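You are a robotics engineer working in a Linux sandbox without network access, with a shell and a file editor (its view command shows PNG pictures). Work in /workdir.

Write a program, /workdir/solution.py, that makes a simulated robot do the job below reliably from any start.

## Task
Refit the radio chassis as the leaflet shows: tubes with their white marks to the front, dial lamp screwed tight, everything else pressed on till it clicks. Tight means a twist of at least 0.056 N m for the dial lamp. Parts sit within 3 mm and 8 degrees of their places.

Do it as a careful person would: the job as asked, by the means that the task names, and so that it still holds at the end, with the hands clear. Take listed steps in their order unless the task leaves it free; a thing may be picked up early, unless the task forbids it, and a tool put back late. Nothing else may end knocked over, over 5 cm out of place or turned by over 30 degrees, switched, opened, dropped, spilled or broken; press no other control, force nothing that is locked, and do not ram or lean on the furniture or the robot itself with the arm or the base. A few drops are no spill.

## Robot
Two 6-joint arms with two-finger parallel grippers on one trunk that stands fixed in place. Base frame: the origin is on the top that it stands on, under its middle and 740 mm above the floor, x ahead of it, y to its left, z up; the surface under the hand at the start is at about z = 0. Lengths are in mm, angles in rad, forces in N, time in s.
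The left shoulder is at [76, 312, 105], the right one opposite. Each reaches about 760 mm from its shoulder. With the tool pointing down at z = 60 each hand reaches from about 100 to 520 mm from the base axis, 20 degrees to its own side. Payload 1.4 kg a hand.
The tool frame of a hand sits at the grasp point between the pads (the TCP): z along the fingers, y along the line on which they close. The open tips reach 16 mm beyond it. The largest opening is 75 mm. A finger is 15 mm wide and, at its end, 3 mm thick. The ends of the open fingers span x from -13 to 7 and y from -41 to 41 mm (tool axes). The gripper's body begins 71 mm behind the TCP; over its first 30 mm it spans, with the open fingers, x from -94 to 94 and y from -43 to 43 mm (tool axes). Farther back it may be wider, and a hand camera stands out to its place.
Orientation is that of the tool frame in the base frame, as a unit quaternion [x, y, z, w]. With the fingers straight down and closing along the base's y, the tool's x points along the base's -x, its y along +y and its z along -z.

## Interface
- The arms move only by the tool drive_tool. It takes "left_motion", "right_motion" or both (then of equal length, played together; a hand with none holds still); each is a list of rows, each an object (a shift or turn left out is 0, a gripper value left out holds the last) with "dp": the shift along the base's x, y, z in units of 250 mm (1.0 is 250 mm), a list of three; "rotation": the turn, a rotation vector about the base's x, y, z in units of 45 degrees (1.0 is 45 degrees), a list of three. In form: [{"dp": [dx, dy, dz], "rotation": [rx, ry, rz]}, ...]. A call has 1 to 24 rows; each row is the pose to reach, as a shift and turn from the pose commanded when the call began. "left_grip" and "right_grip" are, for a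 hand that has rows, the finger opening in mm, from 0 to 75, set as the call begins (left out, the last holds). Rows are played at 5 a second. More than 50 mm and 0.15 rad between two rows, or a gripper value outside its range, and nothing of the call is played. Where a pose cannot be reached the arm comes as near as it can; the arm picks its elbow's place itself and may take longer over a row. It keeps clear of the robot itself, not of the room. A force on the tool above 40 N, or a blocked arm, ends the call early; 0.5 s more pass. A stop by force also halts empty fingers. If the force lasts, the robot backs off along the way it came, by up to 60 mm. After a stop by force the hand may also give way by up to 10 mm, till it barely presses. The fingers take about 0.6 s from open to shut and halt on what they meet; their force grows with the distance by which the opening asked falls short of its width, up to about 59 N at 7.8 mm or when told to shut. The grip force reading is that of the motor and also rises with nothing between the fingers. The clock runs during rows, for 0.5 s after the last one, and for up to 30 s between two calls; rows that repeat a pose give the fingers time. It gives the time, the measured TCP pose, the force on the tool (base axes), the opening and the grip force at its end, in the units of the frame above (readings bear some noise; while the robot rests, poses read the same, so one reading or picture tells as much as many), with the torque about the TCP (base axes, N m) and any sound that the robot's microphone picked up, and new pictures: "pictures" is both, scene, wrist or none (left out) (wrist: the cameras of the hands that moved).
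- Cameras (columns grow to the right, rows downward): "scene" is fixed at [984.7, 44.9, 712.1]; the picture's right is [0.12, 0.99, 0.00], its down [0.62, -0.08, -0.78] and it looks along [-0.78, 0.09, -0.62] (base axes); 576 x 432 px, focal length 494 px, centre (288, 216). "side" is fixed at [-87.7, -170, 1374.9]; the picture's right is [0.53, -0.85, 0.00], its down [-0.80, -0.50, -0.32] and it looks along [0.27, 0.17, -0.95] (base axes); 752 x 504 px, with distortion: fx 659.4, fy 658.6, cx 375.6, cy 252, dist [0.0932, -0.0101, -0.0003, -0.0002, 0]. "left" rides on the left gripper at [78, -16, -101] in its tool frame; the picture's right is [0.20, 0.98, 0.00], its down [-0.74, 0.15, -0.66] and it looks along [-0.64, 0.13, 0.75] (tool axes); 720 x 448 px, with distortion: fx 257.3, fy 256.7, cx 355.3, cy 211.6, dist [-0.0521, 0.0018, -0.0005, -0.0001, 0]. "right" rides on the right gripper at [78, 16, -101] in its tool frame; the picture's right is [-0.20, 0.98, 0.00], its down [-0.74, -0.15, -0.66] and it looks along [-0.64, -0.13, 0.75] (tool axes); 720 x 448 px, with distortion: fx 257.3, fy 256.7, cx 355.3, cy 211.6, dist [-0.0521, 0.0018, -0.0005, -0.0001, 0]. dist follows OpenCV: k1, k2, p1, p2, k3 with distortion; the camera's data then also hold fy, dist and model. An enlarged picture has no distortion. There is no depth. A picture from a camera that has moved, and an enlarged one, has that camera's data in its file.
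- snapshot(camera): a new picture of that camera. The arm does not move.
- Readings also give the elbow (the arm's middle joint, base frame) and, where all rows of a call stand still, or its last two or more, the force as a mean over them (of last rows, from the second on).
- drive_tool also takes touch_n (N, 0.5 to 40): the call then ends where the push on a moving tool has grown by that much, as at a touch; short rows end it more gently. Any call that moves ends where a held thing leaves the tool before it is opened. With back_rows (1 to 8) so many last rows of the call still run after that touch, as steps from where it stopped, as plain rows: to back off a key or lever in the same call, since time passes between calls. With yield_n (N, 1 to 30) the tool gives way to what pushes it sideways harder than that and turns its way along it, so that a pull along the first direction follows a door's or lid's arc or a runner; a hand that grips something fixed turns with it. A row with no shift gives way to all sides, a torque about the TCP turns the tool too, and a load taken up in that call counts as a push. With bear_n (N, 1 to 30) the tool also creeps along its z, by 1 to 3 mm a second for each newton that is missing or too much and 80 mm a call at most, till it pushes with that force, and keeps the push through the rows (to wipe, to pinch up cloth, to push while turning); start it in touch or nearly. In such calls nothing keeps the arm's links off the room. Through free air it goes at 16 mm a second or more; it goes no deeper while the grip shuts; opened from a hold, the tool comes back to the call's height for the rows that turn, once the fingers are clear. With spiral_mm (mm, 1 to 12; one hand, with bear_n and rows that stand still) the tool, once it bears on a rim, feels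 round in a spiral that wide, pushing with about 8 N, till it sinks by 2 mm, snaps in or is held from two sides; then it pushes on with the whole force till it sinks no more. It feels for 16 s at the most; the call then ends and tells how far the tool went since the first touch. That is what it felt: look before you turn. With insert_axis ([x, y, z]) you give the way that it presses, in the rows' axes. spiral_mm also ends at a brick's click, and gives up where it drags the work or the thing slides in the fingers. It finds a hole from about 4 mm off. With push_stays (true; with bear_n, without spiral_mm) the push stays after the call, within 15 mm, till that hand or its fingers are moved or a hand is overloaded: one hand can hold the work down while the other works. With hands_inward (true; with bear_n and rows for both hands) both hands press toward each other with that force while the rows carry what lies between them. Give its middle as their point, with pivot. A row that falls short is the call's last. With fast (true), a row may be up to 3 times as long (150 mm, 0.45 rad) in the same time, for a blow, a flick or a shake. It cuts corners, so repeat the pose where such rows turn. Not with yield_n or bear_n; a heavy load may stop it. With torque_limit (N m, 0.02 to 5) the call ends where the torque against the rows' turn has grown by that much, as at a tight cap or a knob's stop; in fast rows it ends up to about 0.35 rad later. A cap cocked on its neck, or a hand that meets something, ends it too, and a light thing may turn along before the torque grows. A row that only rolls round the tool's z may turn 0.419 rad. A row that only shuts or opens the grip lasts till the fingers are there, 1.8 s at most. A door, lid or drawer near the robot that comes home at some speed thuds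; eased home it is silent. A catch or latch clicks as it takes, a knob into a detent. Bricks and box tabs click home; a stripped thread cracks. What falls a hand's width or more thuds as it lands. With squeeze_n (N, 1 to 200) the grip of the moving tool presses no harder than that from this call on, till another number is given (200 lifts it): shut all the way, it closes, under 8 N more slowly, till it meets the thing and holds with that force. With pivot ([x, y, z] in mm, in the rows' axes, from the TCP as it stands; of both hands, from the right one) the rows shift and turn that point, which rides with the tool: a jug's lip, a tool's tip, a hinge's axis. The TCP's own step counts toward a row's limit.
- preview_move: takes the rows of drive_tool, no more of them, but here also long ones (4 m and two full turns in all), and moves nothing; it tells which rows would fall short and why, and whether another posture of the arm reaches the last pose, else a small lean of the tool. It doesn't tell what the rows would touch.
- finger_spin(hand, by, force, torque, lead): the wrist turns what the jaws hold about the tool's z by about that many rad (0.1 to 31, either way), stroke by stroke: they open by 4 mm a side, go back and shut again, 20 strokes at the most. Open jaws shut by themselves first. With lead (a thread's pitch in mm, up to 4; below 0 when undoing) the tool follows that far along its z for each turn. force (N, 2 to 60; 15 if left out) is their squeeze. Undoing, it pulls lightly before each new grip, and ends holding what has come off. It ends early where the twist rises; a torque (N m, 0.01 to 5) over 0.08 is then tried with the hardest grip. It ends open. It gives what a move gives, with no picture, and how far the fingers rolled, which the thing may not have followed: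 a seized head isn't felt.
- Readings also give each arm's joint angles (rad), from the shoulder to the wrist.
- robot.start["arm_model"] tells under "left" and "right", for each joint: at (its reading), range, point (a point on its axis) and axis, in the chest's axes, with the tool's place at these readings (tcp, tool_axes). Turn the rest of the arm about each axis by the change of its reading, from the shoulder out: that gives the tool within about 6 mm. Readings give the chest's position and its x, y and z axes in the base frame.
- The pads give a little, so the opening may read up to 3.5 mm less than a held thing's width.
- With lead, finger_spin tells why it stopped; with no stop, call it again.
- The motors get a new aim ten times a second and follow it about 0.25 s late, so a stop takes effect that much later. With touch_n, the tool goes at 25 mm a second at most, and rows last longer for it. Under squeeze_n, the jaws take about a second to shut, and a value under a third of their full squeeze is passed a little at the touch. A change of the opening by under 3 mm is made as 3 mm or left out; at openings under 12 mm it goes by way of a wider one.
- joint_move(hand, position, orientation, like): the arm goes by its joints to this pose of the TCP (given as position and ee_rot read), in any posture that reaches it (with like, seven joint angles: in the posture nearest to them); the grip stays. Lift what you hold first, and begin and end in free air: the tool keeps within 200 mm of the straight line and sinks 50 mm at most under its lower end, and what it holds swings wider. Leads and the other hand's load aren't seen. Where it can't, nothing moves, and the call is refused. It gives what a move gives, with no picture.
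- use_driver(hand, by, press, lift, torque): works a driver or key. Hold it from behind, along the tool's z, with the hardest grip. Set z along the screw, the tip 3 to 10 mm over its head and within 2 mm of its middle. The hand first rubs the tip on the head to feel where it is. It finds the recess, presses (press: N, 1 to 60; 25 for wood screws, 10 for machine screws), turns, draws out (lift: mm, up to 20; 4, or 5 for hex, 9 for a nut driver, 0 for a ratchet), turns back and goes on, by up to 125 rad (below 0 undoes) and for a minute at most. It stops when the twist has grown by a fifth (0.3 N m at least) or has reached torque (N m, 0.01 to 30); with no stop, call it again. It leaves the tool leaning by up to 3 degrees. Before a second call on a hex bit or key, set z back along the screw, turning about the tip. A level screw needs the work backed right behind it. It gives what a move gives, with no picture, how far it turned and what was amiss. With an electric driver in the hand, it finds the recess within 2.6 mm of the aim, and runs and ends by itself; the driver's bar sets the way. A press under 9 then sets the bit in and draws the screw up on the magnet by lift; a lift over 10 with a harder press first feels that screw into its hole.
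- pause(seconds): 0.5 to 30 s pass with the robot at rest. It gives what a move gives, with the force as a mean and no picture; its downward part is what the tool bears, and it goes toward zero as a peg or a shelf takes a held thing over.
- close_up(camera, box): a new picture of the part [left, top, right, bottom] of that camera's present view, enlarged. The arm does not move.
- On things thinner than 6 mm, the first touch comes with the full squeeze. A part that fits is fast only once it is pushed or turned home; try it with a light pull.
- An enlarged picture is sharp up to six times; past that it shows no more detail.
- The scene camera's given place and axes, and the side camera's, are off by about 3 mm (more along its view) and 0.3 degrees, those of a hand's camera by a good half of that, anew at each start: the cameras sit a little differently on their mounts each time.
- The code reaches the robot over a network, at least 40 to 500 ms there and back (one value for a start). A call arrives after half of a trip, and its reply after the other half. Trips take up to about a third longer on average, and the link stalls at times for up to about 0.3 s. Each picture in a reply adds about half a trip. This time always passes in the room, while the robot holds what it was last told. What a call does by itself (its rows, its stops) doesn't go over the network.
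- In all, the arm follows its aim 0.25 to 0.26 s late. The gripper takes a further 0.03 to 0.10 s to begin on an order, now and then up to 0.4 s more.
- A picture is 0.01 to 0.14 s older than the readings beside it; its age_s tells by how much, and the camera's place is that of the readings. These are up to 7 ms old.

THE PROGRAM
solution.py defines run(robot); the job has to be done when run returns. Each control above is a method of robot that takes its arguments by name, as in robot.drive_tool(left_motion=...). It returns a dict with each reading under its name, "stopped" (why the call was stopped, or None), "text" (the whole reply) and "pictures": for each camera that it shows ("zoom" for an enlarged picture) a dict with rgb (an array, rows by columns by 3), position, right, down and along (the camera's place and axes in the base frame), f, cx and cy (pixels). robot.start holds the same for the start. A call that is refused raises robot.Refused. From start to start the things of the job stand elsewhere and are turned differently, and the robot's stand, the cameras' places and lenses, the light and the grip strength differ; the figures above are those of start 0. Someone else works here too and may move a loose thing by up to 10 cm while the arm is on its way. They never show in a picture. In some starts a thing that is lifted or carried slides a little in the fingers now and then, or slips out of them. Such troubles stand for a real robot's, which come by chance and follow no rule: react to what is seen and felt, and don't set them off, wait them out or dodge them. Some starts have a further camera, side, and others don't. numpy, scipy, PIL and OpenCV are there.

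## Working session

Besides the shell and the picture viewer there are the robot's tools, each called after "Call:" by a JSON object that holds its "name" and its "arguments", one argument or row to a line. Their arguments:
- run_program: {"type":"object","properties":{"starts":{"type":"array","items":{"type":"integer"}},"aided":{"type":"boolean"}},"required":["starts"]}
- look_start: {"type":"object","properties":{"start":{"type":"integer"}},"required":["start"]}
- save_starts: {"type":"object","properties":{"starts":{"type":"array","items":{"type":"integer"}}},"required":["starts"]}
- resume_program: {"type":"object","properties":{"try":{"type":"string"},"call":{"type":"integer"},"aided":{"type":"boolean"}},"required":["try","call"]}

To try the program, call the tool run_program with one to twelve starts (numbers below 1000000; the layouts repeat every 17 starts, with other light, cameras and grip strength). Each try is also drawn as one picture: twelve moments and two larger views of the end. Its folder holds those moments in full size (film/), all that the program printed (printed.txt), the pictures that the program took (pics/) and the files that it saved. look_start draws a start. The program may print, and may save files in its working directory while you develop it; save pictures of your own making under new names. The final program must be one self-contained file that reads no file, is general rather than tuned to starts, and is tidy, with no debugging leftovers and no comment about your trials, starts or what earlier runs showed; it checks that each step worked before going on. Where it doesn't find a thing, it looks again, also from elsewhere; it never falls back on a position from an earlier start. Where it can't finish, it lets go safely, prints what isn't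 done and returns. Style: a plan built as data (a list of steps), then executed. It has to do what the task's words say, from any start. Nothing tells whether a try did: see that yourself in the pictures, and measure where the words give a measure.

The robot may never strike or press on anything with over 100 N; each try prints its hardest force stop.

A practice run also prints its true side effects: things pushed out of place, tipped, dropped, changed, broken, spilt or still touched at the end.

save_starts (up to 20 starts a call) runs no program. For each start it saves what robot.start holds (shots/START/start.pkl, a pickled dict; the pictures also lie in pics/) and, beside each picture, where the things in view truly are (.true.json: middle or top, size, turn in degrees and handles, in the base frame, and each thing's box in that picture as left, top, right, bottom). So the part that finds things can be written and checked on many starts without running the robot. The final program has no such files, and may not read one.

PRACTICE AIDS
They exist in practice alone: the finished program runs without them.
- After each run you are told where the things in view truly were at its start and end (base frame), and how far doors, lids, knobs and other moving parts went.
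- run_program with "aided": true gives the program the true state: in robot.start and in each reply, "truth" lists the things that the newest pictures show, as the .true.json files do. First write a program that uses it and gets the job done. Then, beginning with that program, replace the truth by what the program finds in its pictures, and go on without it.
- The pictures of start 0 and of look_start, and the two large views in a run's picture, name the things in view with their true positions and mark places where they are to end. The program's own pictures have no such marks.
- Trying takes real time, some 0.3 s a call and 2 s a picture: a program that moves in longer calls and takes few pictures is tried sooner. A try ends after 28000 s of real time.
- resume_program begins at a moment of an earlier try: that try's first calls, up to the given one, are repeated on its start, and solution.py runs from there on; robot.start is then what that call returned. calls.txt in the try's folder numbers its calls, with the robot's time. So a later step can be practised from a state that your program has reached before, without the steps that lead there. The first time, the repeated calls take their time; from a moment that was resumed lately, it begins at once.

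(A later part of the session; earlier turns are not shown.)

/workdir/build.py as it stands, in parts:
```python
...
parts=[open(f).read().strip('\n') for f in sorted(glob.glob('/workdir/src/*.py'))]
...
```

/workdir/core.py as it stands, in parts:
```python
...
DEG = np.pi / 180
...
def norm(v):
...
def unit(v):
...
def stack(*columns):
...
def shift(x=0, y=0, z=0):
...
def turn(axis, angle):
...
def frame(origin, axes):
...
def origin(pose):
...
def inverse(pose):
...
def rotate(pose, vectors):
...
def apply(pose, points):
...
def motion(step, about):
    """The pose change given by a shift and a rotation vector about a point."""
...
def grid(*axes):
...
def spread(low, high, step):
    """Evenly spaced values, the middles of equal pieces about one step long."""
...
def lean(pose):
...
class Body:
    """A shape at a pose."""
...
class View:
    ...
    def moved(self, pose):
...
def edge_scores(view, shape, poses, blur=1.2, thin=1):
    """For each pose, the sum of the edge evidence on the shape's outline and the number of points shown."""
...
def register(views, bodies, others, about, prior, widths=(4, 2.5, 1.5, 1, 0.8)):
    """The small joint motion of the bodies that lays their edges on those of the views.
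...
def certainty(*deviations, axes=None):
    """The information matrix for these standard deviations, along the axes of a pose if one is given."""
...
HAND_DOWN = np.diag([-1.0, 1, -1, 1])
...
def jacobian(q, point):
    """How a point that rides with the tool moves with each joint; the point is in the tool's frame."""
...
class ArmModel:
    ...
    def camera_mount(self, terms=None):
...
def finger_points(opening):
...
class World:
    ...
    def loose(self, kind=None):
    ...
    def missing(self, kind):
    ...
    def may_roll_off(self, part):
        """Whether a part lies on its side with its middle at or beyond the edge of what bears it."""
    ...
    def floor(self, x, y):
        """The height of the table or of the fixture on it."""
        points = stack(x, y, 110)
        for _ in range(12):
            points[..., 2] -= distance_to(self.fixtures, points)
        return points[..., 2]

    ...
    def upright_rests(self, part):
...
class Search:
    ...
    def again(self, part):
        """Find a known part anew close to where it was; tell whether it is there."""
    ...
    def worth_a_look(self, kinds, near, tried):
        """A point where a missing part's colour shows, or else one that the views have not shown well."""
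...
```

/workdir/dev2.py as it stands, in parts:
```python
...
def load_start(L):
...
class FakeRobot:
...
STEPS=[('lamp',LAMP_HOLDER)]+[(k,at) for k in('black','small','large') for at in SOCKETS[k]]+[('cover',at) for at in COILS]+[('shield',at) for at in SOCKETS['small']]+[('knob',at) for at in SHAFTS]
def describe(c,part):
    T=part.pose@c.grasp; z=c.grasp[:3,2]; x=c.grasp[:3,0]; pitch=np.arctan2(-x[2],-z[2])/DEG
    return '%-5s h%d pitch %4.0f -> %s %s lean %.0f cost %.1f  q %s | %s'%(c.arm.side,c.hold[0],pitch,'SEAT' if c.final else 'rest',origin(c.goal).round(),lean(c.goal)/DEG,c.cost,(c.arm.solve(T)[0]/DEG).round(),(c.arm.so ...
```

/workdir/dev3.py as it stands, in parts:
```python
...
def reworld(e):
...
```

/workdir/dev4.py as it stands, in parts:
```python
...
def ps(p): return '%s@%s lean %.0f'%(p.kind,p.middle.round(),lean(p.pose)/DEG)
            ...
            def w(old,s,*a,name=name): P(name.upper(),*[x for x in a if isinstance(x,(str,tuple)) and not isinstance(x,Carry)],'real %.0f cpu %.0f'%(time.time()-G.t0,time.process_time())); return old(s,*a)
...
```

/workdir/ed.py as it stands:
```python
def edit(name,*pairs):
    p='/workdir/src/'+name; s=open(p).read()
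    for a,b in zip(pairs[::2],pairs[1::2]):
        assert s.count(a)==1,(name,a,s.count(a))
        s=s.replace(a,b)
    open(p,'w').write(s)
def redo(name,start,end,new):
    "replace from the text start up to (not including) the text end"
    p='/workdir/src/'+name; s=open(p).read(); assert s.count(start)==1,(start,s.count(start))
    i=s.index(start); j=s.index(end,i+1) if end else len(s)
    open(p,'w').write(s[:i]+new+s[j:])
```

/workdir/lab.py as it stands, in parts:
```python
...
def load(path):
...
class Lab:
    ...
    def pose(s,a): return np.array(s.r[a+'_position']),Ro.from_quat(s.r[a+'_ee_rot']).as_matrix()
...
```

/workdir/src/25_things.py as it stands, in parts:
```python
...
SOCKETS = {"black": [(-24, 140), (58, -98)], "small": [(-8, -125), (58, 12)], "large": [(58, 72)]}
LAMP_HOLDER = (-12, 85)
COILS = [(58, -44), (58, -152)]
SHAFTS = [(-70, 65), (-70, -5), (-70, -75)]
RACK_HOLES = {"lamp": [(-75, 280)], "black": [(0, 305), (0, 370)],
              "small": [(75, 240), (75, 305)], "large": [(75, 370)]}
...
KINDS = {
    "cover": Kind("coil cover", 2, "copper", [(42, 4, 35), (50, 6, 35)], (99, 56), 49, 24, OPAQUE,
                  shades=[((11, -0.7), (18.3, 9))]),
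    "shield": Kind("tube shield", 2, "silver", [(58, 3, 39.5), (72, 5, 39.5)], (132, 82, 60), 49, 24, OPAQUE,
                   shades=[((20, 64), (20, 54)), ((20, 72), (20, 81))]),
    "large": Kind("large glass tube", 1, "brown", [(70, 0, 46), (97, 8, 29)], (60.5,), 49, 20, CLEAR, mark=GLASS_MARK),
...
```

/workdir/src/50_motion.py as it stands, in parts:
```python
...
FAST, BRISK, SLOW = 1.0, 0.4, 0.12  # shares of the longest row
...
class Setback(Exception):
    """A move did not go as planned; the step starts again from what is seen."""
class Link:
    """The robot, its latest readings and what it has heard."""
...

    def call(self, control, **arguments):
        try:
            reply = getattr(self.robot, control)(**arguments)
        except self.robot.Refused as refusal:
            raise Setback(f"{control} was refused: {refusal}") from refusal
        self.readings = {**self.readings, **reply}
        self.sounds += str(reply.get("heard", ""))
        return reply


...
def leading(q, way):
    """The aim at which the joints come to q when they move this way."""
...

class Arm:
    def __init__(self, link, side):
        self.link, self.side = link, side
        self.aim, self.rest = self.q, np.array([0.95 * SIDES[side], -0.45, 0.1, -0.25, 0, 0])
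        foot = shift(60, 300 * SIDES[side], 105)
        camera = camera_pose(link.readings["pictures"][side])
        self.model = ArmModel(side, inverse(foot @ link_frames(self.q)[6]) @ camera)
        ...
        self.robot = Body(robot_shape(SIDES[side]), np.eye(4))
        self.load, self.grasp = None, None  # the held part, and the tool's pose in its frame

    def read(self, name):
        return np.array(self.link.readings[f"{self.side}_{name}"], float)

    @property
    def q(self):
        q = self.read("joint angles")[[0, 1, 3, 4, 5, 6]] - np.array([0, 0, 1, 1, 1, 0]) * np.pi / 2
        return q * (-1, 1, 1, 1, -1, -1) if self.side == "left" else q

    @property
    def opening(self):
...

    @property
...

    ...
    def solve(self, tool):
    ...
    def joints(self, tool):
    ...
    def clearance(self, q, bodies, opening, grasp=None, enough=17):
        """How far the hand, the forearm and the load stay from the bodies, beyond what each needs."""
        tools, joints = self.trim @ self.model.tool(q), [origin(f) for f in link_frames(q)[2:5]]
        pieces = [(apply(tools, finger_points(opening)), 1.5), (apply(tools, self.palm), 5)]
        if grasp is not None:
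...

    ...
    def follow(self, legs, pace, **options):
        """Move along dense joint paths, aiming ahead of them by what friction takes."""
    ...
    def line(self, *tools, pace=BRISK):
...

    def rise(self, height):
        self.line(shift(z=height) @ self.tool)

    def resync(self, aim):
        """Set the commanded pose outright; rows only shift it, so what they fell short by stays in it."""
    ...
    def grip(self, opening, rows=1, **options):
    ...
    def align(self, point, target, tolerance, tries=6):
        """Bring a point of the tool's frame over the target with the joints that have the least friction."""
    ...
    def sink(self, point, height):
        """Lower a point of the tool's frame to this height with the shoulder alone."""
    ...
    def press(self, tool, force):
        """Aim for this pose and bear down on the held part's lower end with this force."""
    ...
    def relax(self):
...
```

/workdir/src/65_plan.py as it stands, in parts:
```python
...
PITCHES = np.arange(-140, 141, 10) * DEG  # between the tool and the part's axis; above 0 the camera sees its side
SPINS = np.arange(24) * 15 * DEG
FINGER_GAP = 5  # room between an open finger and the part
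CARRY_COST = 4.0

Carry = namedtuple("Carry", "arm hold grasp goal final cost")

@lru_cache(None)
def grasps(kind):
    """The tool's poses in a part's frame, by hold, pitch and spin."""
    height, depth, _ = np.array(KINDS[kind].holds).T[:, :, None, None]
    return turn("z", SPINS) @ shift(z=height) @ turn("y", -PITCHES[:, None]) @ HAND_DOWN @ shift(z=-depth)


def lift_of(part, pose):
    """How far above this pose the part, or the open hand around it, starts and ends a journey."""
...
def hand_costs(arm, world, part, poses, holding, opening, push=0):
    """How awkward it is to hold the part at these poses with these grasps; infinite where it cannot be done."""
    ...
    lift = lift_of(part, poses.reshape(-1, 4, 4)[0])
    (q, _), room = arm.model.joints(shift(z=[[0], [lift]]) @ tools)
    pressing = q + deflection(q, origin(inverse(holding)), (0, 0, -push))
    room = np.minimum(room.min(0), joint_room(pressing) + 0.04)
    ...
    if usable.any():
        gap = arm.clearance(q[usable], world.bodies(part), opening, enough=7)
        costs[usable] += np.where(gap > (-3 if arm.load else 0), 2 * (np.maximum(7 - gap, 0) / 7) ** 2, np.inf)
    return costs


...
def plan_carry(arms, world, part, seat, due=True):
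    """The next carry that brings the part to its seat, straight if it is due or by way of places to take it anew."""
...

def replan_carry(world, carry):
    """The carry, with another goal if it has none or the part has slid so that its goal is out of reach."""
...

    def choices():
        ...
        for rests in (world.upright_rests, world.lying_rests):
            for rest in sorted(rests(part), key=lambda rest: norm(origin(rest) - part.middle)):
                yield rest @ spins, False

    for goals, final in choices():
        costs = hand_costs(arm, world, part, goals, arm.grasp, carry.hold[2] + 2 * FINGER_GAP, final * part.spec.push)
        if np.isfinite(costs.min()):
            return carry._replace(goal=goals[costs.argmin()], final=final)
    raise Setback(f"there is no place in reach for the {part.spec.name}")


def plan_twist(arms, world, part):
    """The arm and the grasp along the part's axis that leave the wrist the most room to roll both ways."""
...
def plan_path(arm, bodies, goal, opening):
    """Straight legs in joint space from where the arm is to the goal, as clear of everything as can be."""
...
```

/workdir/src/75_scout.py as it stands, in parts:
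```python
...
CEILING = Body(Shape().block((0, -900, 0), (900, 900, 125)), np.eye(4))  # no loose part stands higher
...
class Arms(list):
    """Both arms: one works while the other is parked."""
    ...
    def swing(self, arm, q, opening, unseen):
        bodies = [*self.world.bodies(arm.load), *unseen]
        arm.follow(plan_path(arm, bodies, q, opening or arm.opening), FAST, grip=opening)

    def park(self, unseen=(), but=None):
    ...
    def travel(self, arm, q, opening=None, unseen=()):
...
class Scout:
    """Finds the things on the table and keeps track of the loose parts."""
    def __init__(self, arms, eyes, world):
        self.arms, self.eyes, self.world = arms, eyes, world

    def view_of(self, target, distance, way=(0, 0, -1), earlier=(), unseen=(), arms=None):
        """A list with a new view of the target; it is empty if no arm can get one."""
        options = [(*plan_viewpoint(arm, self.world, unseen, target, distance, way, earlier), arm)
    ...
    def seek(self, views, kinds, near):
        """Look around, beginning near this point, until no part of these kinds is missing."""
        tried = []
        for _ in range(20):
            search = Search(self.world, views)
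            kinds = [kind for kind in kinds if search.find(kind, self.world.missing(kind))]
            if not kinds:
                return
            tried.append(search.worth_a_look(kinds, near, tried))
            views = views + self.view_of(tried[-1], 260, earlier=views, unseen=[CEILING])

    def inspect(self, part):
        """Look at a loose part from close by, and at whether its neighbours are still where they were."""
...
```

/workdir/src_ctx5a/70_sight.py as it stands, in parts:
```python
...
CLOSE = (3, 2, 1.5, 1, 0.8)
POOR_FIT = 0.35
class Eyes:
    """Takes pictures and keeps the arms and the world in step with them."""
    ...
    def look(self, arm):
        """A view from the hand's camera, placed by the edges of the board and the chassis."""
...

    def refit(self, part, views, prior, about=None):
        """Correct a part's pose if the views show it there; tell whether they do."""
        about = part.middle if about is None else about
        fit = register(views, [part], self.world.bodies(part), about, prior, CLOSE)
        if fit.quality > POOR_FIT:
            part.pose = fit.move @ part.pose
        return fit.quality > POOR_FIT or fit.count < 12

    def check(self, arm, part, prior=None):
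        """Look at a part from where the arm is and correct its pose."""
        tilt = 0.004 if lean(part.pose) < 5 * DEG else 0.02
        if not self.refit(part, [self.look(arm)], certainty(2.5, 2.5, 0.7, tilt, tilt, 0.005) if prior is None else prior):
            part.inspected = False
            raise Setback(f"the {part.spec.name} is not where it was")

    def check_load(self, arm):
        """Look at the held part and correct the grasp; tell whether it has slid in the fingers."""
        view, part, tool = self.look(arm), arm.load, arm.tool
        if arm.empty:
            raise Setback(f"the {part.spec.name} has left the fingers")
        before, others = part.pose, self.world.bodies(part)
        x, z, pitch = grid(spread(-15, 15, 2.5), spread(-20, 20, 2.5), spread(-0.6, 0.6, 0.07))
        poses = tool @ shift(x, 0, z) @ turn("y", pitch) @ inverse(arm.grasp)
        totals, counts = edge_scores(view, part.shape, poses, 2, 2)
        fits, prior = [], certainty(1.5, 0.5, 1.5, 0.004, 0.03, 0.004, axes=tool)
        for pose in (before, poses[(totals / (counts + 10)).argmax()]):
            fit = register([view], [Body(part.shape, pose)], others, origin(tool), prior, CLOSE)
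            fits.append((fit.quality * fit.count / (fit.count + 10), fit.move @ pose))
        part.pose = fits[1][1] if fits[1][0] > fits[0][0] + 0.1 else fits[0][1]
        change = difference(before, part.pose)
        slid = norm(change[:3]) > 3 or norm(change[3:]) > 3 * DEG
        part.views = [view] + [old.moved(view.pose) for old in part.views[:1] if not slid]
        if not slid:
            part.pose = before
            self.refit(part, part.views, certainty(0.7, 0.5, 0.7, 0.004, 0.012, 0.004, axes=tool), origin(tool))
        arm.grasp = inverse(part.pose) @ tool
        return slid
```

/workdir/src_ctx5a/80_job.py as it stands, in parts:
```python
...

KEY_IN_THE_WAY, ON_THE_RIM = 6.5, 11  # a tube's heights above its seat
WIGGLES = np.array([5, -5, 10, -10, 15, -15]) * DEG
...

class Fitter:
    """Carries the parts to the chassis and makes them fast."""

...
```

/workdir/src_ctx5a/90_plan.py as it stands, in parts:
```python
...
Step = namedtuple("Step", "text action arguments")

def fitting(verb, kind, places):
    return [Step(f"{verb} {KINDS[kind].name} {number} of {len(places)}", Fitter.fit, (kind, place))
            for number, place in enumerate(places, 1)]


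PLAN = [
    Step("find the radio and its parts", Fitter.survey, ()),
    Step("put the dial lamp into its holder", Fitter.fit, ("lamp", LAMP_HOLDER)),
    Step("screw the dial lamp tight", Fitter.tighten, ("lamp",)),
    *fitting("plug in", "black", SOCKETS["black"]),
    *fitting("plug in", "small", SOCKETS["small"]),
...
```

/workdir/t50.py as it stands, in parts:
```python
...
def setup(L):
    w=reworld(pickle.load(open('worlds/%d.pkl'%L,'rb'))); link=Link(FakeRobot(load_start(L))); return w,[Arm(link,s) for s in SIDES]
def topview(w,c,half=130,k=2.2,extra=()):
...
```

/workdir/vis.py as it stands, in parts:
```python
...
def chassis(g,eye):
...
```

View /workdir/v/cases.png

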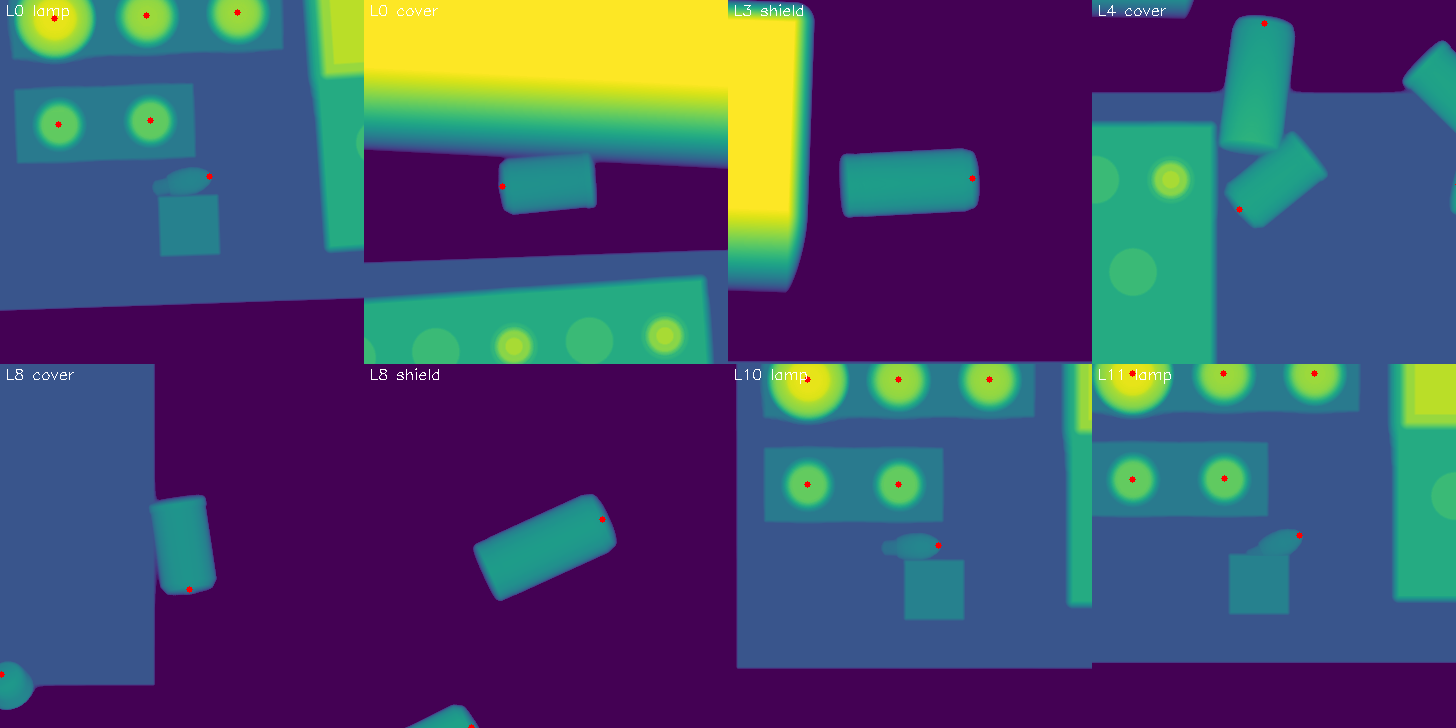

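```bash
cd /workdir; python3 - <<'EOF'
from ed import *
edit('50_motion.py',
"(apply(tools, finger_points(opening)), 1.5)","(apply(tools, finger_points(opening)), 0)",
"        self.load, self.grasp = None, None  # the held part, and the tool's pose in its frame\n",
"        self.load, self.grasp = None, None  # the held part, and the tool's pose in its frame\n        self.first_grasp = None  # that pose as it was when the part was taken or last slid\n",
'''    def rise(self, height):
        self.line(shift(z=height) @ self.tool)
''','''    def rise(self, height):
        self.line(shift(z=height) @ self.tool if self.load else backed_off(self.tool, height))
''',
'''class Arm:
''','''def backed_off(tool, distance):
    """The tool moved as steeply upward as it can without sweeping its fingers sideways."""
    across = tool[..., :3, 1]
    return frame(origin(tool) + distance * unit((0, 0, 1) - across * across[..., 2:]), tool[..., :3, :3])


class Arm:
''')
edit('25_things.py',
'''RACK_HOLES = {''','''PLACES = {"lamp": [LAMP_HOLDER], **SOCKETS, "cover": COILS, "shield": SOCKETS["small"], "knob": SHAFTS}
RACK_HOLES = {''')
edit('65_plan.py',
"    (q, _), room = arm.model.joints(shift(z=[[0], [lift]]) @ tools)\n","    (q, _), room = arm.model.joints(np.array([tools, backed_off(tools, lift)]))\n",
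'''        gap = arm.clearance(q[usable], world.bodies(part), opening, enough=7)
        costs[usable] += np.where(gap > (-3 if arm.load else 0), 2 * (np.maximum(7 - gap, 0) / 7) ** 2, np.inf)
''','''        gap = arm.clearance(q[usable], world.bodies(part), opening, enough=8)
        tightness = 2 * (1 - gap / 8) ** 2 + 1.5 * np.maximum(2 - gap, 0)
        costs[usable] += np.where(gap > (-2.5 if arm.load else 0), tightness, np.inf)
''',
'''def replan_carry(world, carry):''','''def plan_rescue(arms, world, part):
    """Any grasp that gets a part out of a tight place: with the fingertips, by wedging it aside, or end to end."""
    length, width = part.shape.high[2], part.spec.holds[0][2]
    heights = np.arange(5, length - 5)
    heights = heights[np.abs(2 * np.interp(heights, *part.shape.profile[::-1]) - width) < 0.7]
    random, count, options = np.random.default_rng(len(world.failed_tools)), 30000, []
    spin, tilt, depth, aside = random.uniform((0, -1, 2, -1), (2 * np.pi, 1, 12, 1), (count, 4)).T
    holds = [(width, random.choice(heights, count), tilt * PITCHES[-1], 0, 8 * aside),
             (length, length / 2 + 0 * tilt, np.sign(tilt) * 80 * DEG + tilt * 20 * DEG, 90 * DEG, 2 * aside)]
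    for span, height, pitch, twist, offset in holds[:1 + (length < 65)]:
        table = grasp_at(height, depth, pitch, spin) @ turn("z", twist) @ shift(y=offset)
        tools = part.pose @ table
        fair = np.flatnonzero((tools[:, 2, 2] < -0.5) & (np.abs(tools[:, 2, 1]) < 0.6))[:4000]
        for arm in arms:
            costs = hand_costs(arm, world, part, part.pose, table[fair], span + 2 * FINGER_GAP)
            costs += ((np.maximum(depth - 6, 0) / 4) ** 2 + (offset / 5) ** 2 + (height / length - 0.6) ** 2)[fair]
            best = fair[costs.argmin()]
            options.append(Carry(arm, (height[best], depth[best], span), table[best], None, False,
                                 RESCUE_COST + costs.min()))
    return min(options, key=lambda carry: carry.cost)


def replan_carry(world, carry):''',
'''@lru_cache(None)
def grasps(kind):''','''def grasp_at(height, depth, pitch, spin):
    return turn("z", spin) @ shift(z=height) @ turn("y", -pitch) @ HAND_DOWN @ shift(z=-depth)


@lru_cache(None)
def grasps(kind):''',
'''    return turn("z", SPINS) @ shift(z=height) @ turn("y", -PITCHES[:, None]) @ HAND_DOWN @ shift(z=-depth)
''','''    return grasp_at(height, depth, PITCHES[:, None], SPINS)
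''',
"CARRY_COST = 4.0\n","CARRY_COST, RESCUE_COST = 4.0, 12.0\n",
'''            for rest in sorted(rests(part), key=lambda rest: norm(origin(rest) - part.middle)):
                yield rest @ spins, False
''','''            for rest in sorted(rests(part), key=bother):
                yield rest @ spins, False

    def bother(rest):
        """A lying part is easiest to stand up with its top toward the arm."""
        return norm(origin(rest) - part.middle) + 200 * rest[:2, 2] @ unit(origin(rest) - origin(arm.model.foot))[:2]
''',
'''    for goals, final in choices():
        costs = hand_costs(arm, world, part, goals, arm.grasp, carry.hold[2] + 2 * FINGER_GAP, final * part.spec.push)
        if np.isfinite(costs.min()):
            return carry._replace(goal=goals[costs.argmin()], final=final)
    raise Setback(f"there is no place in reach for the {part.spec.name}")
''','''    least, best = np.inf, None
    for tried, (goals, final) in enumerate(choices()):
        costs = hand_costs(arm, world, part, goals, arm.grasp, carry.hold[2] + 2 * FINGER_GAP, final * part.spec.push)
        if costs.min() < least:
            least, best = costs.min(), carry._replace(goal=goals[costs.argmin()], final=final)
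        if least < (np.inf if final or not tried and carry.goal is not None else 1.5 + 0.05 * tried):
            break
    if not best:
        raise Setback(f"there is no place in reach for the {part.spec.name}")
    return best
''')
redo('70_sight.py','    def refit(self',None,'''    def refit(self, part, views, prior, about=None):
        """Correct a part's pose if the views show it there; tell whether they do."""
        about = part.middle if about is None else about
        fit = register(views, [part], self.world.bodies(part), about, prior, CLOSE)
        if fit.quality > POOR_FIT:
            part.pose = fit.move @ part.pose
        return fit.quality > POOR_FIT or fit.count < 12

    def check(self, part, view):
        """Correct where a resting part is; its height is better known than one view could tell."""
        if not self.refit(part, [view], certainty(2.5, 2.5, 0.1, 0.004, 0.004, 0.03 * np.sin(lean(part.pose)) + 0.001)):
            part.inspected = False
            raise Setback(f"the {part.spec.name} is not where it was")

    @staticmethod
    def slip_prior(tool):
        """A part slides downward in the fingers, or turns about the line on which they close."""
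        return certainty(0.4, 0.4, 1.2, 1, 1, 1) + certainty(9, 0.7, 9, 0.004, 0.012, 0.004, axes=tool)

    def check_load(self, arm):
        """Look at the held part and correct the grasp."""
        view, part = self.look(arm), arm.load
        if arm.empty:
            raise Setback(f"the {part.spec.name} has left the fingers")
        part.views = [view] + [old.moved(view.pose) for old in part.views[:1]]
        part.pose = arm.tool @ inverse(arm.first_grasp)
        self.refit(part, part.views, self.slip_prior(arm.tool), origin(arm.tool))
        arm.grasp = inverse(part.pose) @ arm.tool

    def better_grasp(self, arm, rival=None):
        """A grasp, this one or any, that the last view of the held part shows much better than the known one."""
        part, view, tool = arm.load, arm.load.views[0], arm.tool
        if rival is None:
            x, z, pitch = grid(spread(-21, 21, 2), spread(-21, 21, 2), spread(-0.6, 0.6, 0.07))
            poses = tool @ shift(x, 0, z) @ turn("y", pitch) @ inverse(arm.grasp)
            totals, counts = edge_scores(view, part.shape, poses, 2, 2)
            sideways = norm(rotate(tool, stack(x, 0, z))[:, :2])
            rival = inverse(poses[(totals / (counts + 10) - 0.003 * sideways).argmax()]) @ tool
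        poses = tool @ inverse(np.array([arm.grasp, rival]))
        fits = [register([view], [Body(part.shape, pose)], self.world.bodies(part), origin(tool),
                         self.slip_prior(tool) / 4, CLOSE) for pose in poses]
        known, other = (fit.quality * fit.count / (fit.count + 10) for fit in fits)
        return inverse(fits[1].move @ poses[1]) @ tool if other > max(known + 0.1, POOR_FIT) else None
''')
edit('75_scout.py',
'''        arm.follow(plan_path(arm, bodies, q, opening or arm.opening), FAST, grip=opening)
''','''        self.world.failed_tools.append((arm, arm.model.tool(q)))
        arm.follow(plan_path(arm, bodies, q, opening or arm.opening), FAST, grip=opening)
        self.world.failed_tools.pop()
''',
'''        self.arms, self.eyes, self.world = arms, eyes, world

''','''        self.arms, self.eyes, self.world = arms, eyes, world
        self.tried = []  # where it has looked in vain for what is missing

''',
'''        tried = []
        for _ in range(20):
''','''        for _ in range(12):
''',
'''            if not kinds:
                return
            tried.append(search.worth_a_look(kinds, near, tried))
            views = views + self.view_of(tried[-1], 260, earlier=views, unseen=[CEILING])
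''','''            if not kinds:
                return self.tried.clear()
            self.tried.append(search.worth_a_look(kinds, near, self.tried))
            views = views + self.view_of(self.tried[-1], 260, earlier=views, unseen=[CEILING])
''')
redo('80_job.py','KEY_IN_THE_WAY, ON',None,'''KEY_IN_THE_WAY = 6.5  # a tube that stays higher above its seat has to be turned
WIGGLES = np.array([5, -5, 10, -10, 15, -15]) * DEG
AIMS = [(0, 0), (0, 0), (1.8, 0), (-1.8, 0), (0, 1.8), (0, -1.8)]  # beside a place, along and across the line of sight
LAMP_TORQUE, LAMP_THREAD = 0.08, 1.8


class Fitter:
    """Carries the parts to the chassis and makes them fast."""

    def __init__(self, robot):
        self.link, self.world = Link(robot), World()
        self.arms, self.eyes = Arms(self.link, self.world), Eyes(self.link, self.world)
        self.scout = Scout(self.arms, self.eyes, self.world)
        self.carry, self.upset, self.lost_at = None, False, None
        self.secured = []

    def survey(self):
        self.scout.survey()

    def secure(self):
        """Take away from the board's edge what the least jolt might set rolling, the most tilted first."""
        if self.carry:
            self.deliver()
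        for part in sorted(self.world.loose(), key=lambda part: -abs(part.pose[2, 2])):
            if part in self.world.parts and part not in self.secured and self.world.may_roll_off(part):
                self.secured.append(part)
                self.scout.inspect(part)
                if part.inspected and self.world.may_roll_off(part):
                    self.take(part, self.plan(part, self.world.seat(part.kind, PLACES[part.kind][0]), due=False))
                    self.deliver()

    def fit(self, kind, place):
        """Bring a part of this kind to its place, setting it down and taking it anew where that is needed."""
        for _ in range(6):
            if not self.carry:
                self.pick(kind, self.world.seat(kind, place))
            if self.deliver():
                return
        raise Setback("no grasp fits its place")

    def pick(self, kind, seat):
        for _ in range(8):
            if not self.world.loose(kind) or self.lost_at is not None:
                self.scout.seek([], [kind], origin(seat) if self.lost_at is None else self.lost_at)
                self.lost_at = None
            if not self.world.loose(kind):
                break
            carry, part = min(((self.plan(part, seat), part) for part in self.world.loose(kind)),
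                              key=lambda option: option[0].cost)
            if part.inspected:
                return self.take(part, carry)
            self.scout.inspect(part)
        raise Setback(f"no {KINDS[kind].name} was found to take")

    def plan(self, part, seat, due=True):
        """A tube that has fallen over goes back to its rack first, where its mark can be read."""
        if part.spec.mark and not part.keyed and lean(part.pose) > 20 * DEG:
            seat = self.world.upright_rests(part)[0]
        carry = plan_carry(self.arms, self.world, part, seat, due)
        if carry.cost > RESCUE_COST + CARRY_COST:
            carry = min(carry, plan_rescue(self.arms, self.world, part), key=lambda carry: carry.cost)
        return carry

    def roomy_opening(self, arm, part, tool, width):
        """The opening at which the fingers have the most room between the part and its neighbours."""
        q, bodies = arm.solve(tool)[0][None], self.world.bodies(part)
        return max(np.minimum(width + 2 * np.array([3.5, FINGER_GAP, 7, 10]), 75),
                   key=lambda opening: min(arm.clearance(q, bodies, opening)[0] + 2, (opening - width) / 2))

    def reach(self, part, carry):
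        """Bring the open fingers around the part."""
        arm, lift = carry.arm, lift_of(part, part.pose)
        opening = self.roomy_opening(arm, part, part.pose @ carry.grasp, carry.hold[2])
        self.arms.travel(arm, arm.solve(backed_off(part.pose @ carry.grasp, lift))[0], opening)
        arm.resync(arm.aim)
        self.eyes.check(part, self.eyes.look(arm))
        tool = part.pose @ carry.grasp
        arm.line(backed_off(tool, lift - 10), backed_off(tool, 1))
        self.close_in(part, carry, 2.5)

    def close_in(self, part, carry, tolerance):
        arm = carry.arm
        for _ in range(3):
            self.eyes.check(part, self.eyes.look(arm))
            if norm(origin(arm.tool) - origin(part.pose @ carry.grasp)) < tolerance:
                break
            arm.line(part.pose @ carry.grasp, pace=SLOW)

    def take(self, part, carry):
        if np.isinf(carry.cost):
            part.inspected = False
            raise Setback(f"no hand can get at the {part.spec.name}")
        arm, (height, _, width) = carry.arm, carry.hold
        for other in self.world.loose():
            other.inspected, other.inspections = False, 0
        self.world.failed_tools.append((arm, part.pose @ carry.grasp))
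        self.reach(part, carry)
        arm.grip(0, rows=2)
        if not -6 < arm.opening - width < 4:
            raise Setback(f"the fingers did not close on the {part.spec.name}")
        view = self.eyes.look(arm)
        part.pose = squeezed(part, height, arm.tool)
        self.eyes.check(part, view)
        arm.grasp = arm.first_grasp = inverse(part.pose) @ arm.tool
        arm.load, part.views, self.carry = part, [], carry
        arm.rise(lift_of(part, part.pose))
        self.world.failed_tools.pop()

    def has_slid(self, arm):
        """Look at the held part in free air; a slip counts if a second view, from higher up, bears it out."""
        self.eyes.check_load(arm)
        grasp = self.eyes.better_grasp(arm)
        if grasp is None:
            return False
        arm.line(shift(z=14) @ arm.tool @ turn("z", 5 * DEG))
        self.eyes.check_load(arm)
        grasp = self.eyes.better_grasp(arm, grasp)
        if grasp is not None:
            arm.grasp = arm.first_grasp = grasp
            arm.load.pose, arm.load.views = arm.tool @ inverse(grasp), arm.load.views[:1]
        return True

    def deliver(self):
        """Bring the held part to the carry's goal and let go; tell whether that was its place on the chassis."""
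        arm, part = self.carry.arm, self.carry.arm.load
        for _ in range(3):
            carry = self.carry = replan_carry(self.world, self.carry)
            self.arms.travel(arm, arm.solve(shift(z=lift_of(part, carry.goal)) @ carry.goal @ arm.grasp)[0])
            if not self.has_slid(arm):
                break
        arm.resync(arm.aim)
        self.carry = carry._replace(goal=None, final=False)
        self.world.failed_tools.append((arm, carry.goal @ arm.grasp))
        put = self.press_on if carry.final and part.kind != "lamp" else self.set_down
        x, y, _ = origin(carry.goal) - origin(arm.tool @ arm.model.camera_mount())
        asides = rotate(turn("z", np.arctan2(y, x)), stack(*np.transpose(AIMS), 0))
        if not any(put(arm, shift(*aside) @ carry.goal) for aside in asides):
            raise Setback(f"the {part.spec.name} did not go home")
        self.world.failed_tools.pop()
        arm.load, self.carry = None, None
        part.pose = carry.goal if carry.final else shift(*origin(part.pose)[:2] - origin(carry.goal)[:2]) @ carry.goal
        part.fitted = part.inspected = carry.final
        arm.grip(self.roomy_opening(arm, part, arm.tool, carry.hold[2]), rows=2)
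        arm.rise(lift_of(part, part.pose))
        if carry.final and not self.eyes.refit(part, [self.eyes.look(arm)], certainty(0.5, 0.5, 2, *[0.004] * 3)):
            self.doubt(part)
        return part.fitted

    def doubt(self, part):
        """Look at a fitted part from elsewhere; it counts as loose if it is not at its place."""
        place = part.middle
        self.scout.inspect(part)
        part.fitted = part in self.world.parts and norm(part.middle - place) < 7

    def hover(self, arm, goal, height, tolerance):
        """Hold the part just over this height, lined up so that it sinks onto its place."""
        for _ in range(3):
            arm.line(shift(z=height + 6 - origin(goal)[2]) @ goal @ arm.grasp)
            if not self.has_slid(arm):
                break
        path = jacobian(arm.q, arm.tip)[1]
        drift = path / path[2] * (height - origin(arm.load.pose)[2])
        arm.align(arm.tip, origin(goal) - drift, tolerance)

    def set_down(self, arm, goal):
        """Lower the held part onto the table or into a hole; tell whether it has got there."""
        x, y, z = origin(goal)
        rim = max(z, self.world.floor(np.array([x]), y)[0]) if lean(goal) < 45 * DEG else z
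        self.hover(arm, goal, *((rim, 0.6) if rim > z + 1 else (rim + 3, 5)))
        arm.sink(arm.tip, rim - 2)
        arm.press(goal @ arm.grasp, 2)
        arm.relax()
        self.eyes.check_load(arm)
        return origin(arm.load.pose)[2] < max(z + 6, rim - 3.5)

    def press_on(self, arm, goal):
        """Lower the held part onto its place and press it on; tell whether it has clicked home."""
        part, self.link.sounds = arm.load, ""
        for gate in part.spec.gates:
            if origin(part.pose)[2] > gate - 3 or gate == part.spec.gates[-1]:
                self.hover(arm, goal, gate, 0.6 if gate == part.spec.gates[-1] else 1.2)
        arm.sink(arm.tip, part.spec.gates[-1] - 4)
        try:
            self.push_home(arm, goal)
        except Setback:
            if not self.link.clicked:
                raise
        arm.relax()
        self.eyes.check_load(arm)
        return self.link.clicked and origin(part.pose)[2] < origin(goal)[2] + 4.5

    def push_home(self, arm, goal):
        """Press harder and harder until it clicks, but not while the part stands on the rim of its place."""
        def gap():
            return origin(part.pose)[2] - origin(goal)[2]

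        def push():
            arm.press(shift(z=max(gap() - 4, 0)) @ goal @ turn("z", twist) @ arm.grasp, force)

        part, twist = arm.load, 0
        for force in range(6, part.spec.push + 13, 6):
            if self.link.clicked:
                break
            push()
            if force == 12 and origin(part.pose)[2] > part.spec.gates[-1] - 1:
                break
            if force == 12 and part.keyed:
                for twist in WIGGLES[:(gap() > KEY_IN_THE_WAY) * len(WIGGLES)]:
                    push()
                    if gap() < KEY_IN_THE_WAY:
                        break

    def tighten(self, kind, place):
        """Screw the lamp down until the twist rises twice in a row."""
        for part in [part for part in self.world.parts if part.kind == kind and part.fitted and not part.inspected]:
            self.doubt(part)
        if self.carry or self.world.loose(kind) or self.world.missing(kind):
            self.fit(kind, place)
        part = next(part for part in self.world.parts if part.kind == kind)
        carry = plan_twist(self.arms, self.world, part)
        arm, stops, seat = carry.arm, 0, self.world.seat(kind, place)
        self.reach(part, carry)
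        for _ in range(12):
            self.close_in(part, carry, 1.5)
            reply = self.link.call("finger_spin", hand=arm.side, by=3.5, force=15, torque=LAMP_TORQUE, lead=LAMP_THREAD)
            arm.resync(leading(arm.q, 0))
            arm.grip(carry.hold[2] + 20)
            stops = stops + 1 if "twist" in str(reply["stopped"]) and (not stops or reply["fingers rolled"] < 0.4) else 0
            if stops == 2:
                break
            sunk = min(reply["fingers rolled"] * LAMP_THREAD / (2 * np.pi), origin(part.pose)[2] - origin(seat)[2])
            part.pose = shift(z=-sunk) @ part.pose
            arm.line(part.pose @ carry.grasp)
        arm.rise(lift_of(part, part.pose))
        part.pose = seat
        self.eyes.check(part, self.eyes.look(arm))
        if stops < 2:
            raise Setback("the lamp did not get tight")

    def recover(self):
        """Lift the working hand clear, with its part if it still has one."""
        for arm in self.arms:
            if arm.load and arm.empty:
                self.world.parts.remove(arm.load)
                self.lost_at, arm.load, self.carry = arm.load.middle, None, None
            if not arm.parked:
                arm.resync(leading(arm.q, 0))
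                if not arm.load:
                    arm.grip(min(arm.opening + 14, 75), rows=2)
                if origin(arm.tool)[2] < 170:
                    arm.rise(40)

    def finish(self):
        """Put down what is still held and take both hands away."""
        if self.carry:
            self.carry = self.carry._replace(goal=None, final=False)
            self.deliver()
        self.arms.park()
''')
edit('80_job.py','''class Fitter:
''','''def squeezed(part, height, tool):
    """A part's pose once fingers that closed on it at this height have brought it between them and square."""
    held, across, axis = apply(part.pose, np.array([0, 0, height])), tool[:3, 1], part.pose[:3, 2]
    aside, skew = (origin(tool) - held) @ across, across @ axis
    step = np.r_[across * (aside - np.clip(aside, -2, 2)), np.cross(across, axis) * skew * (abs(skew) < 0.7)]
    return motion(step, held) @ part.pose


class Fitter:
''')
edit('50_motion.py','''    def call(self, control''','''    @property
    def clicked(self):
        """Whether something has snapped in and not come out again."""
        return self.sounds.rfind("snap") > self.sounds.rfind("pop")

    def call(self, control''')
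edit('90_plan.py','''def fitting(verb, kind, places):
    return [Step(f"{verb} {KINDS[kind].name} {number} of {len(places)}", Fitter.fit, (kind, place))
            for number, place in enumerate(places, 1)]
''','''def fitting(verb, kind):
    return [Step(f"{verb} {KINDS[kind].name} {number} of {KINDS[kind].count}", Fitter.fit, (kind, place))
            for number, place in enumerate(PLACES[kind], 1)]
''')
redo('90_plan.py','    Step("put the dial lamp',']\nLAST','''    Step("take parts that could roll away off the board's edge", Fitter.secure, ()),
    Step("put the dial lamp into its holder", Fitter.fit, ("lamp", LAMP_HOLDER)),
    Step("screw the dial lamp tight", Fitter.tighten, ("lamp", LAMP_HOLDER)),
    *fitting("plug in", "black"),
    *fitting("plug in", "small"),
    *fitting("plug in", "large"),
    *fitting("press on", "cover"),
    *fitting("press on", "shield"),
    *fitting("press on", "knob"),
''')
EOF
python3 build.py
cat > t20.py <<'EOF'
from dev2 import STEPS
from dev4 import *
for L in map(int,sys.argv[1:]):
    f=Fitter(FakeRobot(load_start(L))); w=f.world=reworld(pickle.load(open('worlds/%d.pkl'%L,'rb'))); arms=f.arms
    o='L%-2d'%L; t00=time.time()
    for p in w.parts: p.keyed=bool(p.spec.mark)
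    def move(c,p):
        global o
        if c.goal is None:
            T=p.pose@c.grasp; print('   L%d rescue'%L,ps(p),c.arm.side,'hold',np.round(c.hold,1),'aside %.1f'%apply(inverse(c.grasp),np.array([0,0,c.hold[0]]))[1],'tool z',T[:3,2],'y',T[:3,1],'gap %.1f'%c.arm.clearance(c.arm.solve(T)[0][None],w.bodies(p),c.hold[2]+10)[0],'cost %.1f'%c.cost); o+='*'
            c.arm.load,c.arm.grasp=p,c.grasp; c=replan_carry(w,c); c.arm.load=None
        if '-v' in os.environ.get('V',''): print('%-6s'%p.kind,describe(c,p))
        p.pose=c.goal; o+=c.arm.side[0] if lean(c.goal)<.5 else c.arm.side[0].upper(); return c.final
    for p in w.parts:
        if w.may_roll_off(p): c=f.plan(p,w.seat(p.kind,PLACES[p.kind][0]),False); o+=' (%s %.1f'%(p.kind[:2],c.cost); move(c,p); o+=')'
    for kind,at in STEPS:
        seat=w.seat(kind,at); t0=time.time()
        c,p=min([(f.plan(p,seat),p) for p in w.loose(kind)],key=lambda o:o[0].cost)
        o+=' %s %.1f'%(kind[:2],c.cost)
        for i in range(5):
            if np.isinf(c.cost): print('   NO PLAN',ps(p),p.pose[:3,2]); break
            if move(c,p): break
            c=f.plan(p,seat)
        p.pose=seat; p.fitted=True
        if kind=='lamp': c=plan_twist(arms,w,p); o+=' tw %.1f%s'%(c.cost,c.arm.side[0])
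    print(o,'t%.0f'%(time.time()-t00),flush=True)
EOF
(python3 t20.py 0 1 2 3 4 5 6 > a.txt 2>&1 & python3 t20.py 7 8 9 10 11 14 > b.txt 2>&1; wait); cat a.txt b.txt
```

```text
   L0 rescue lamp@[267. 407.  17.] lean 81 left hold [20.5 10.7 41. ] aside -1.9 tool z [ 0.  0. -1.] y [-0.2  1.  -0. ] gap 3.1 cost 14.3
   L0 rescue cover@[507.  65.  15.] lean 89 left hold [55.   9.8 35. ] aside 0.9 tool z [ 0.2 -0.1 -1. ] y [1.  0.1 0.2] gap 2.3 cost 14.0
L0  (sh 5.5r) la 14.3*LRr tw 0.2l bl 0.1l bl 0.1l sm 0.1l sm 0.1l la 0.1l co 10.3Rrl co 14.0*Lll sh 0.7l sh 5.4rl kn 1.8r kn 1.2r kn 9.2Rr t19
L1  la 0.6l tw 0.3l bl 0.1l bl 0.1l sm 0.1l sm 0.2l la 0.1l co 9.6Rrl co 10.8Llr sh 6.6rl sh 10.8Rrl kn 1.2l kn 1.6r kn 1.0r t16
L2  (co 4.7r) la 0.6l tw 0.4l bl 0.1l bl 0.1l sm 0.1l sm 0.2l la 0.1l co 0.1l co 12.2Rlr sh 9.2Rr sh 10.6Rrl kn 1.3l kn 1.4r kn 1.2r t17
L3  la 0.6l tw 0.3l bl 0.1l bl 0.1l sm 0.1l sm 0.2l la 0.1l co 5.4rl co 5.1r sh 4.5r sh 10.8rl kn 0.6l kn 1.3r kn 0.8r t9
L4  (co 6.5r) (sh 10.3R) la 0.6l tw 0.2l bl 0.1l bl 0.1l sm 0.1l sm 0.1l la 0.1l co 0.6l co 10.0Rr sh 5.5rr sh 5.4rl kn 1.0l kn 1.1l kn 1.0r t10
L5  la 0.6l tw 0.6l bl 0.1l bl 2.0l sm 1.1l sm 0.1l la 0.1l co 6.0rr co 3.3r sh 5.5rr sh 7.3rl kn 0.6r kn 0.9r kn 0.9r t4
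L6  (co 11.3R) la 0.6l tw 0.5l bl 0.1l bl 0.8l sm 0.5l sm 0.1l la 0.1l co 6.1rl co 5.3lr sh 5.3r sh 10.0rl kn 1.2r kn 1.1r kn 0.9r t9
L7  (co 6.3r) la 0.6l tw 0.7l bl 0.1l bl 2.3l sm 1.4l sm 0.1l la 0.1l co 1.4r co 5.8rr sh 5.1rr sh 12.2Rrl kn 1.2r kn 1.0r kn 1.1r t11
   L8 rescue shield@[ 605. -403.   20.] lean 90 right hold [49.   8.5 39.5] aside -1.3 tool z [ 0.4 -0.5 -0.8] y [0.9 0.4 0.2] gap 5.6 cost 12.8
L8  la 0.6l tw 2.5l bl 0.1l bl 6.8lr sm 7.7lr sm 3.1l la 0.9l co 9.1Rr co 10.5Rr sh 6.1r sh 12.8*Rrr kn 0.5r kn 1.0r kn 1.1r t13
L9  (sh 9.7L) la 0.6l tw 0.4l bl 0.1l bl 0.2l sm 0.1l sm 0.1l la 0.1l co 5.3rl co 9.0Rr sh 4.0r sh 3.9l kn 1.4l kn 1.0r kn 0.9r t9
   L10 rescue lamp@[301. 446.  18.] lean 76 left hold [20.5 11.9 41. ] aside -0.7 tool z [ 0.1 -0.1 -1. ] y [-0.1  1.  -0.1] gap 1.4 cost 16.5
L10 (co 9.9R) (sh 5.7r) la 16.5*Ll tw 0.3l bl 0.1l bl 0.1l sm 0.1l sm 0.3l la 0.1l co 5.8rl co 11.7Rrr sh 0.6l sh 5.7rl kn 0.5l kn 1.8r kn 1.2r t14
   L11 rescue lamp@[301. 369.  17.] lean 79 left hold [29.  11.7 17. ] aside 7.6 tool z [ 0.   0.2 -1. ] y [0.9 0.4 0.1] gap 0.2 cost 20.9
L11 (co 4.8r) (sh 10.4R) la 20.9*Ll tw 0.4l bl 0.1l bl 0.6l sm 0.1l sm 0.1l la 0.1l co 0.2l co 5.1rr sh 4.3r sh 10.2ll kn 1.2l kn 1.2r kn 1.0r t9
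L14 (sh 8.6r) la 0.6l tw 0.3l bl 0.1l bl 0.1l sm 0.1l sm 0.2l la 0.1l co 10.0Rrl co 10.5Rrl sh 0.4l sh 6.0ll kn 0.7l kn 0.9l kn 1.3r t15
```

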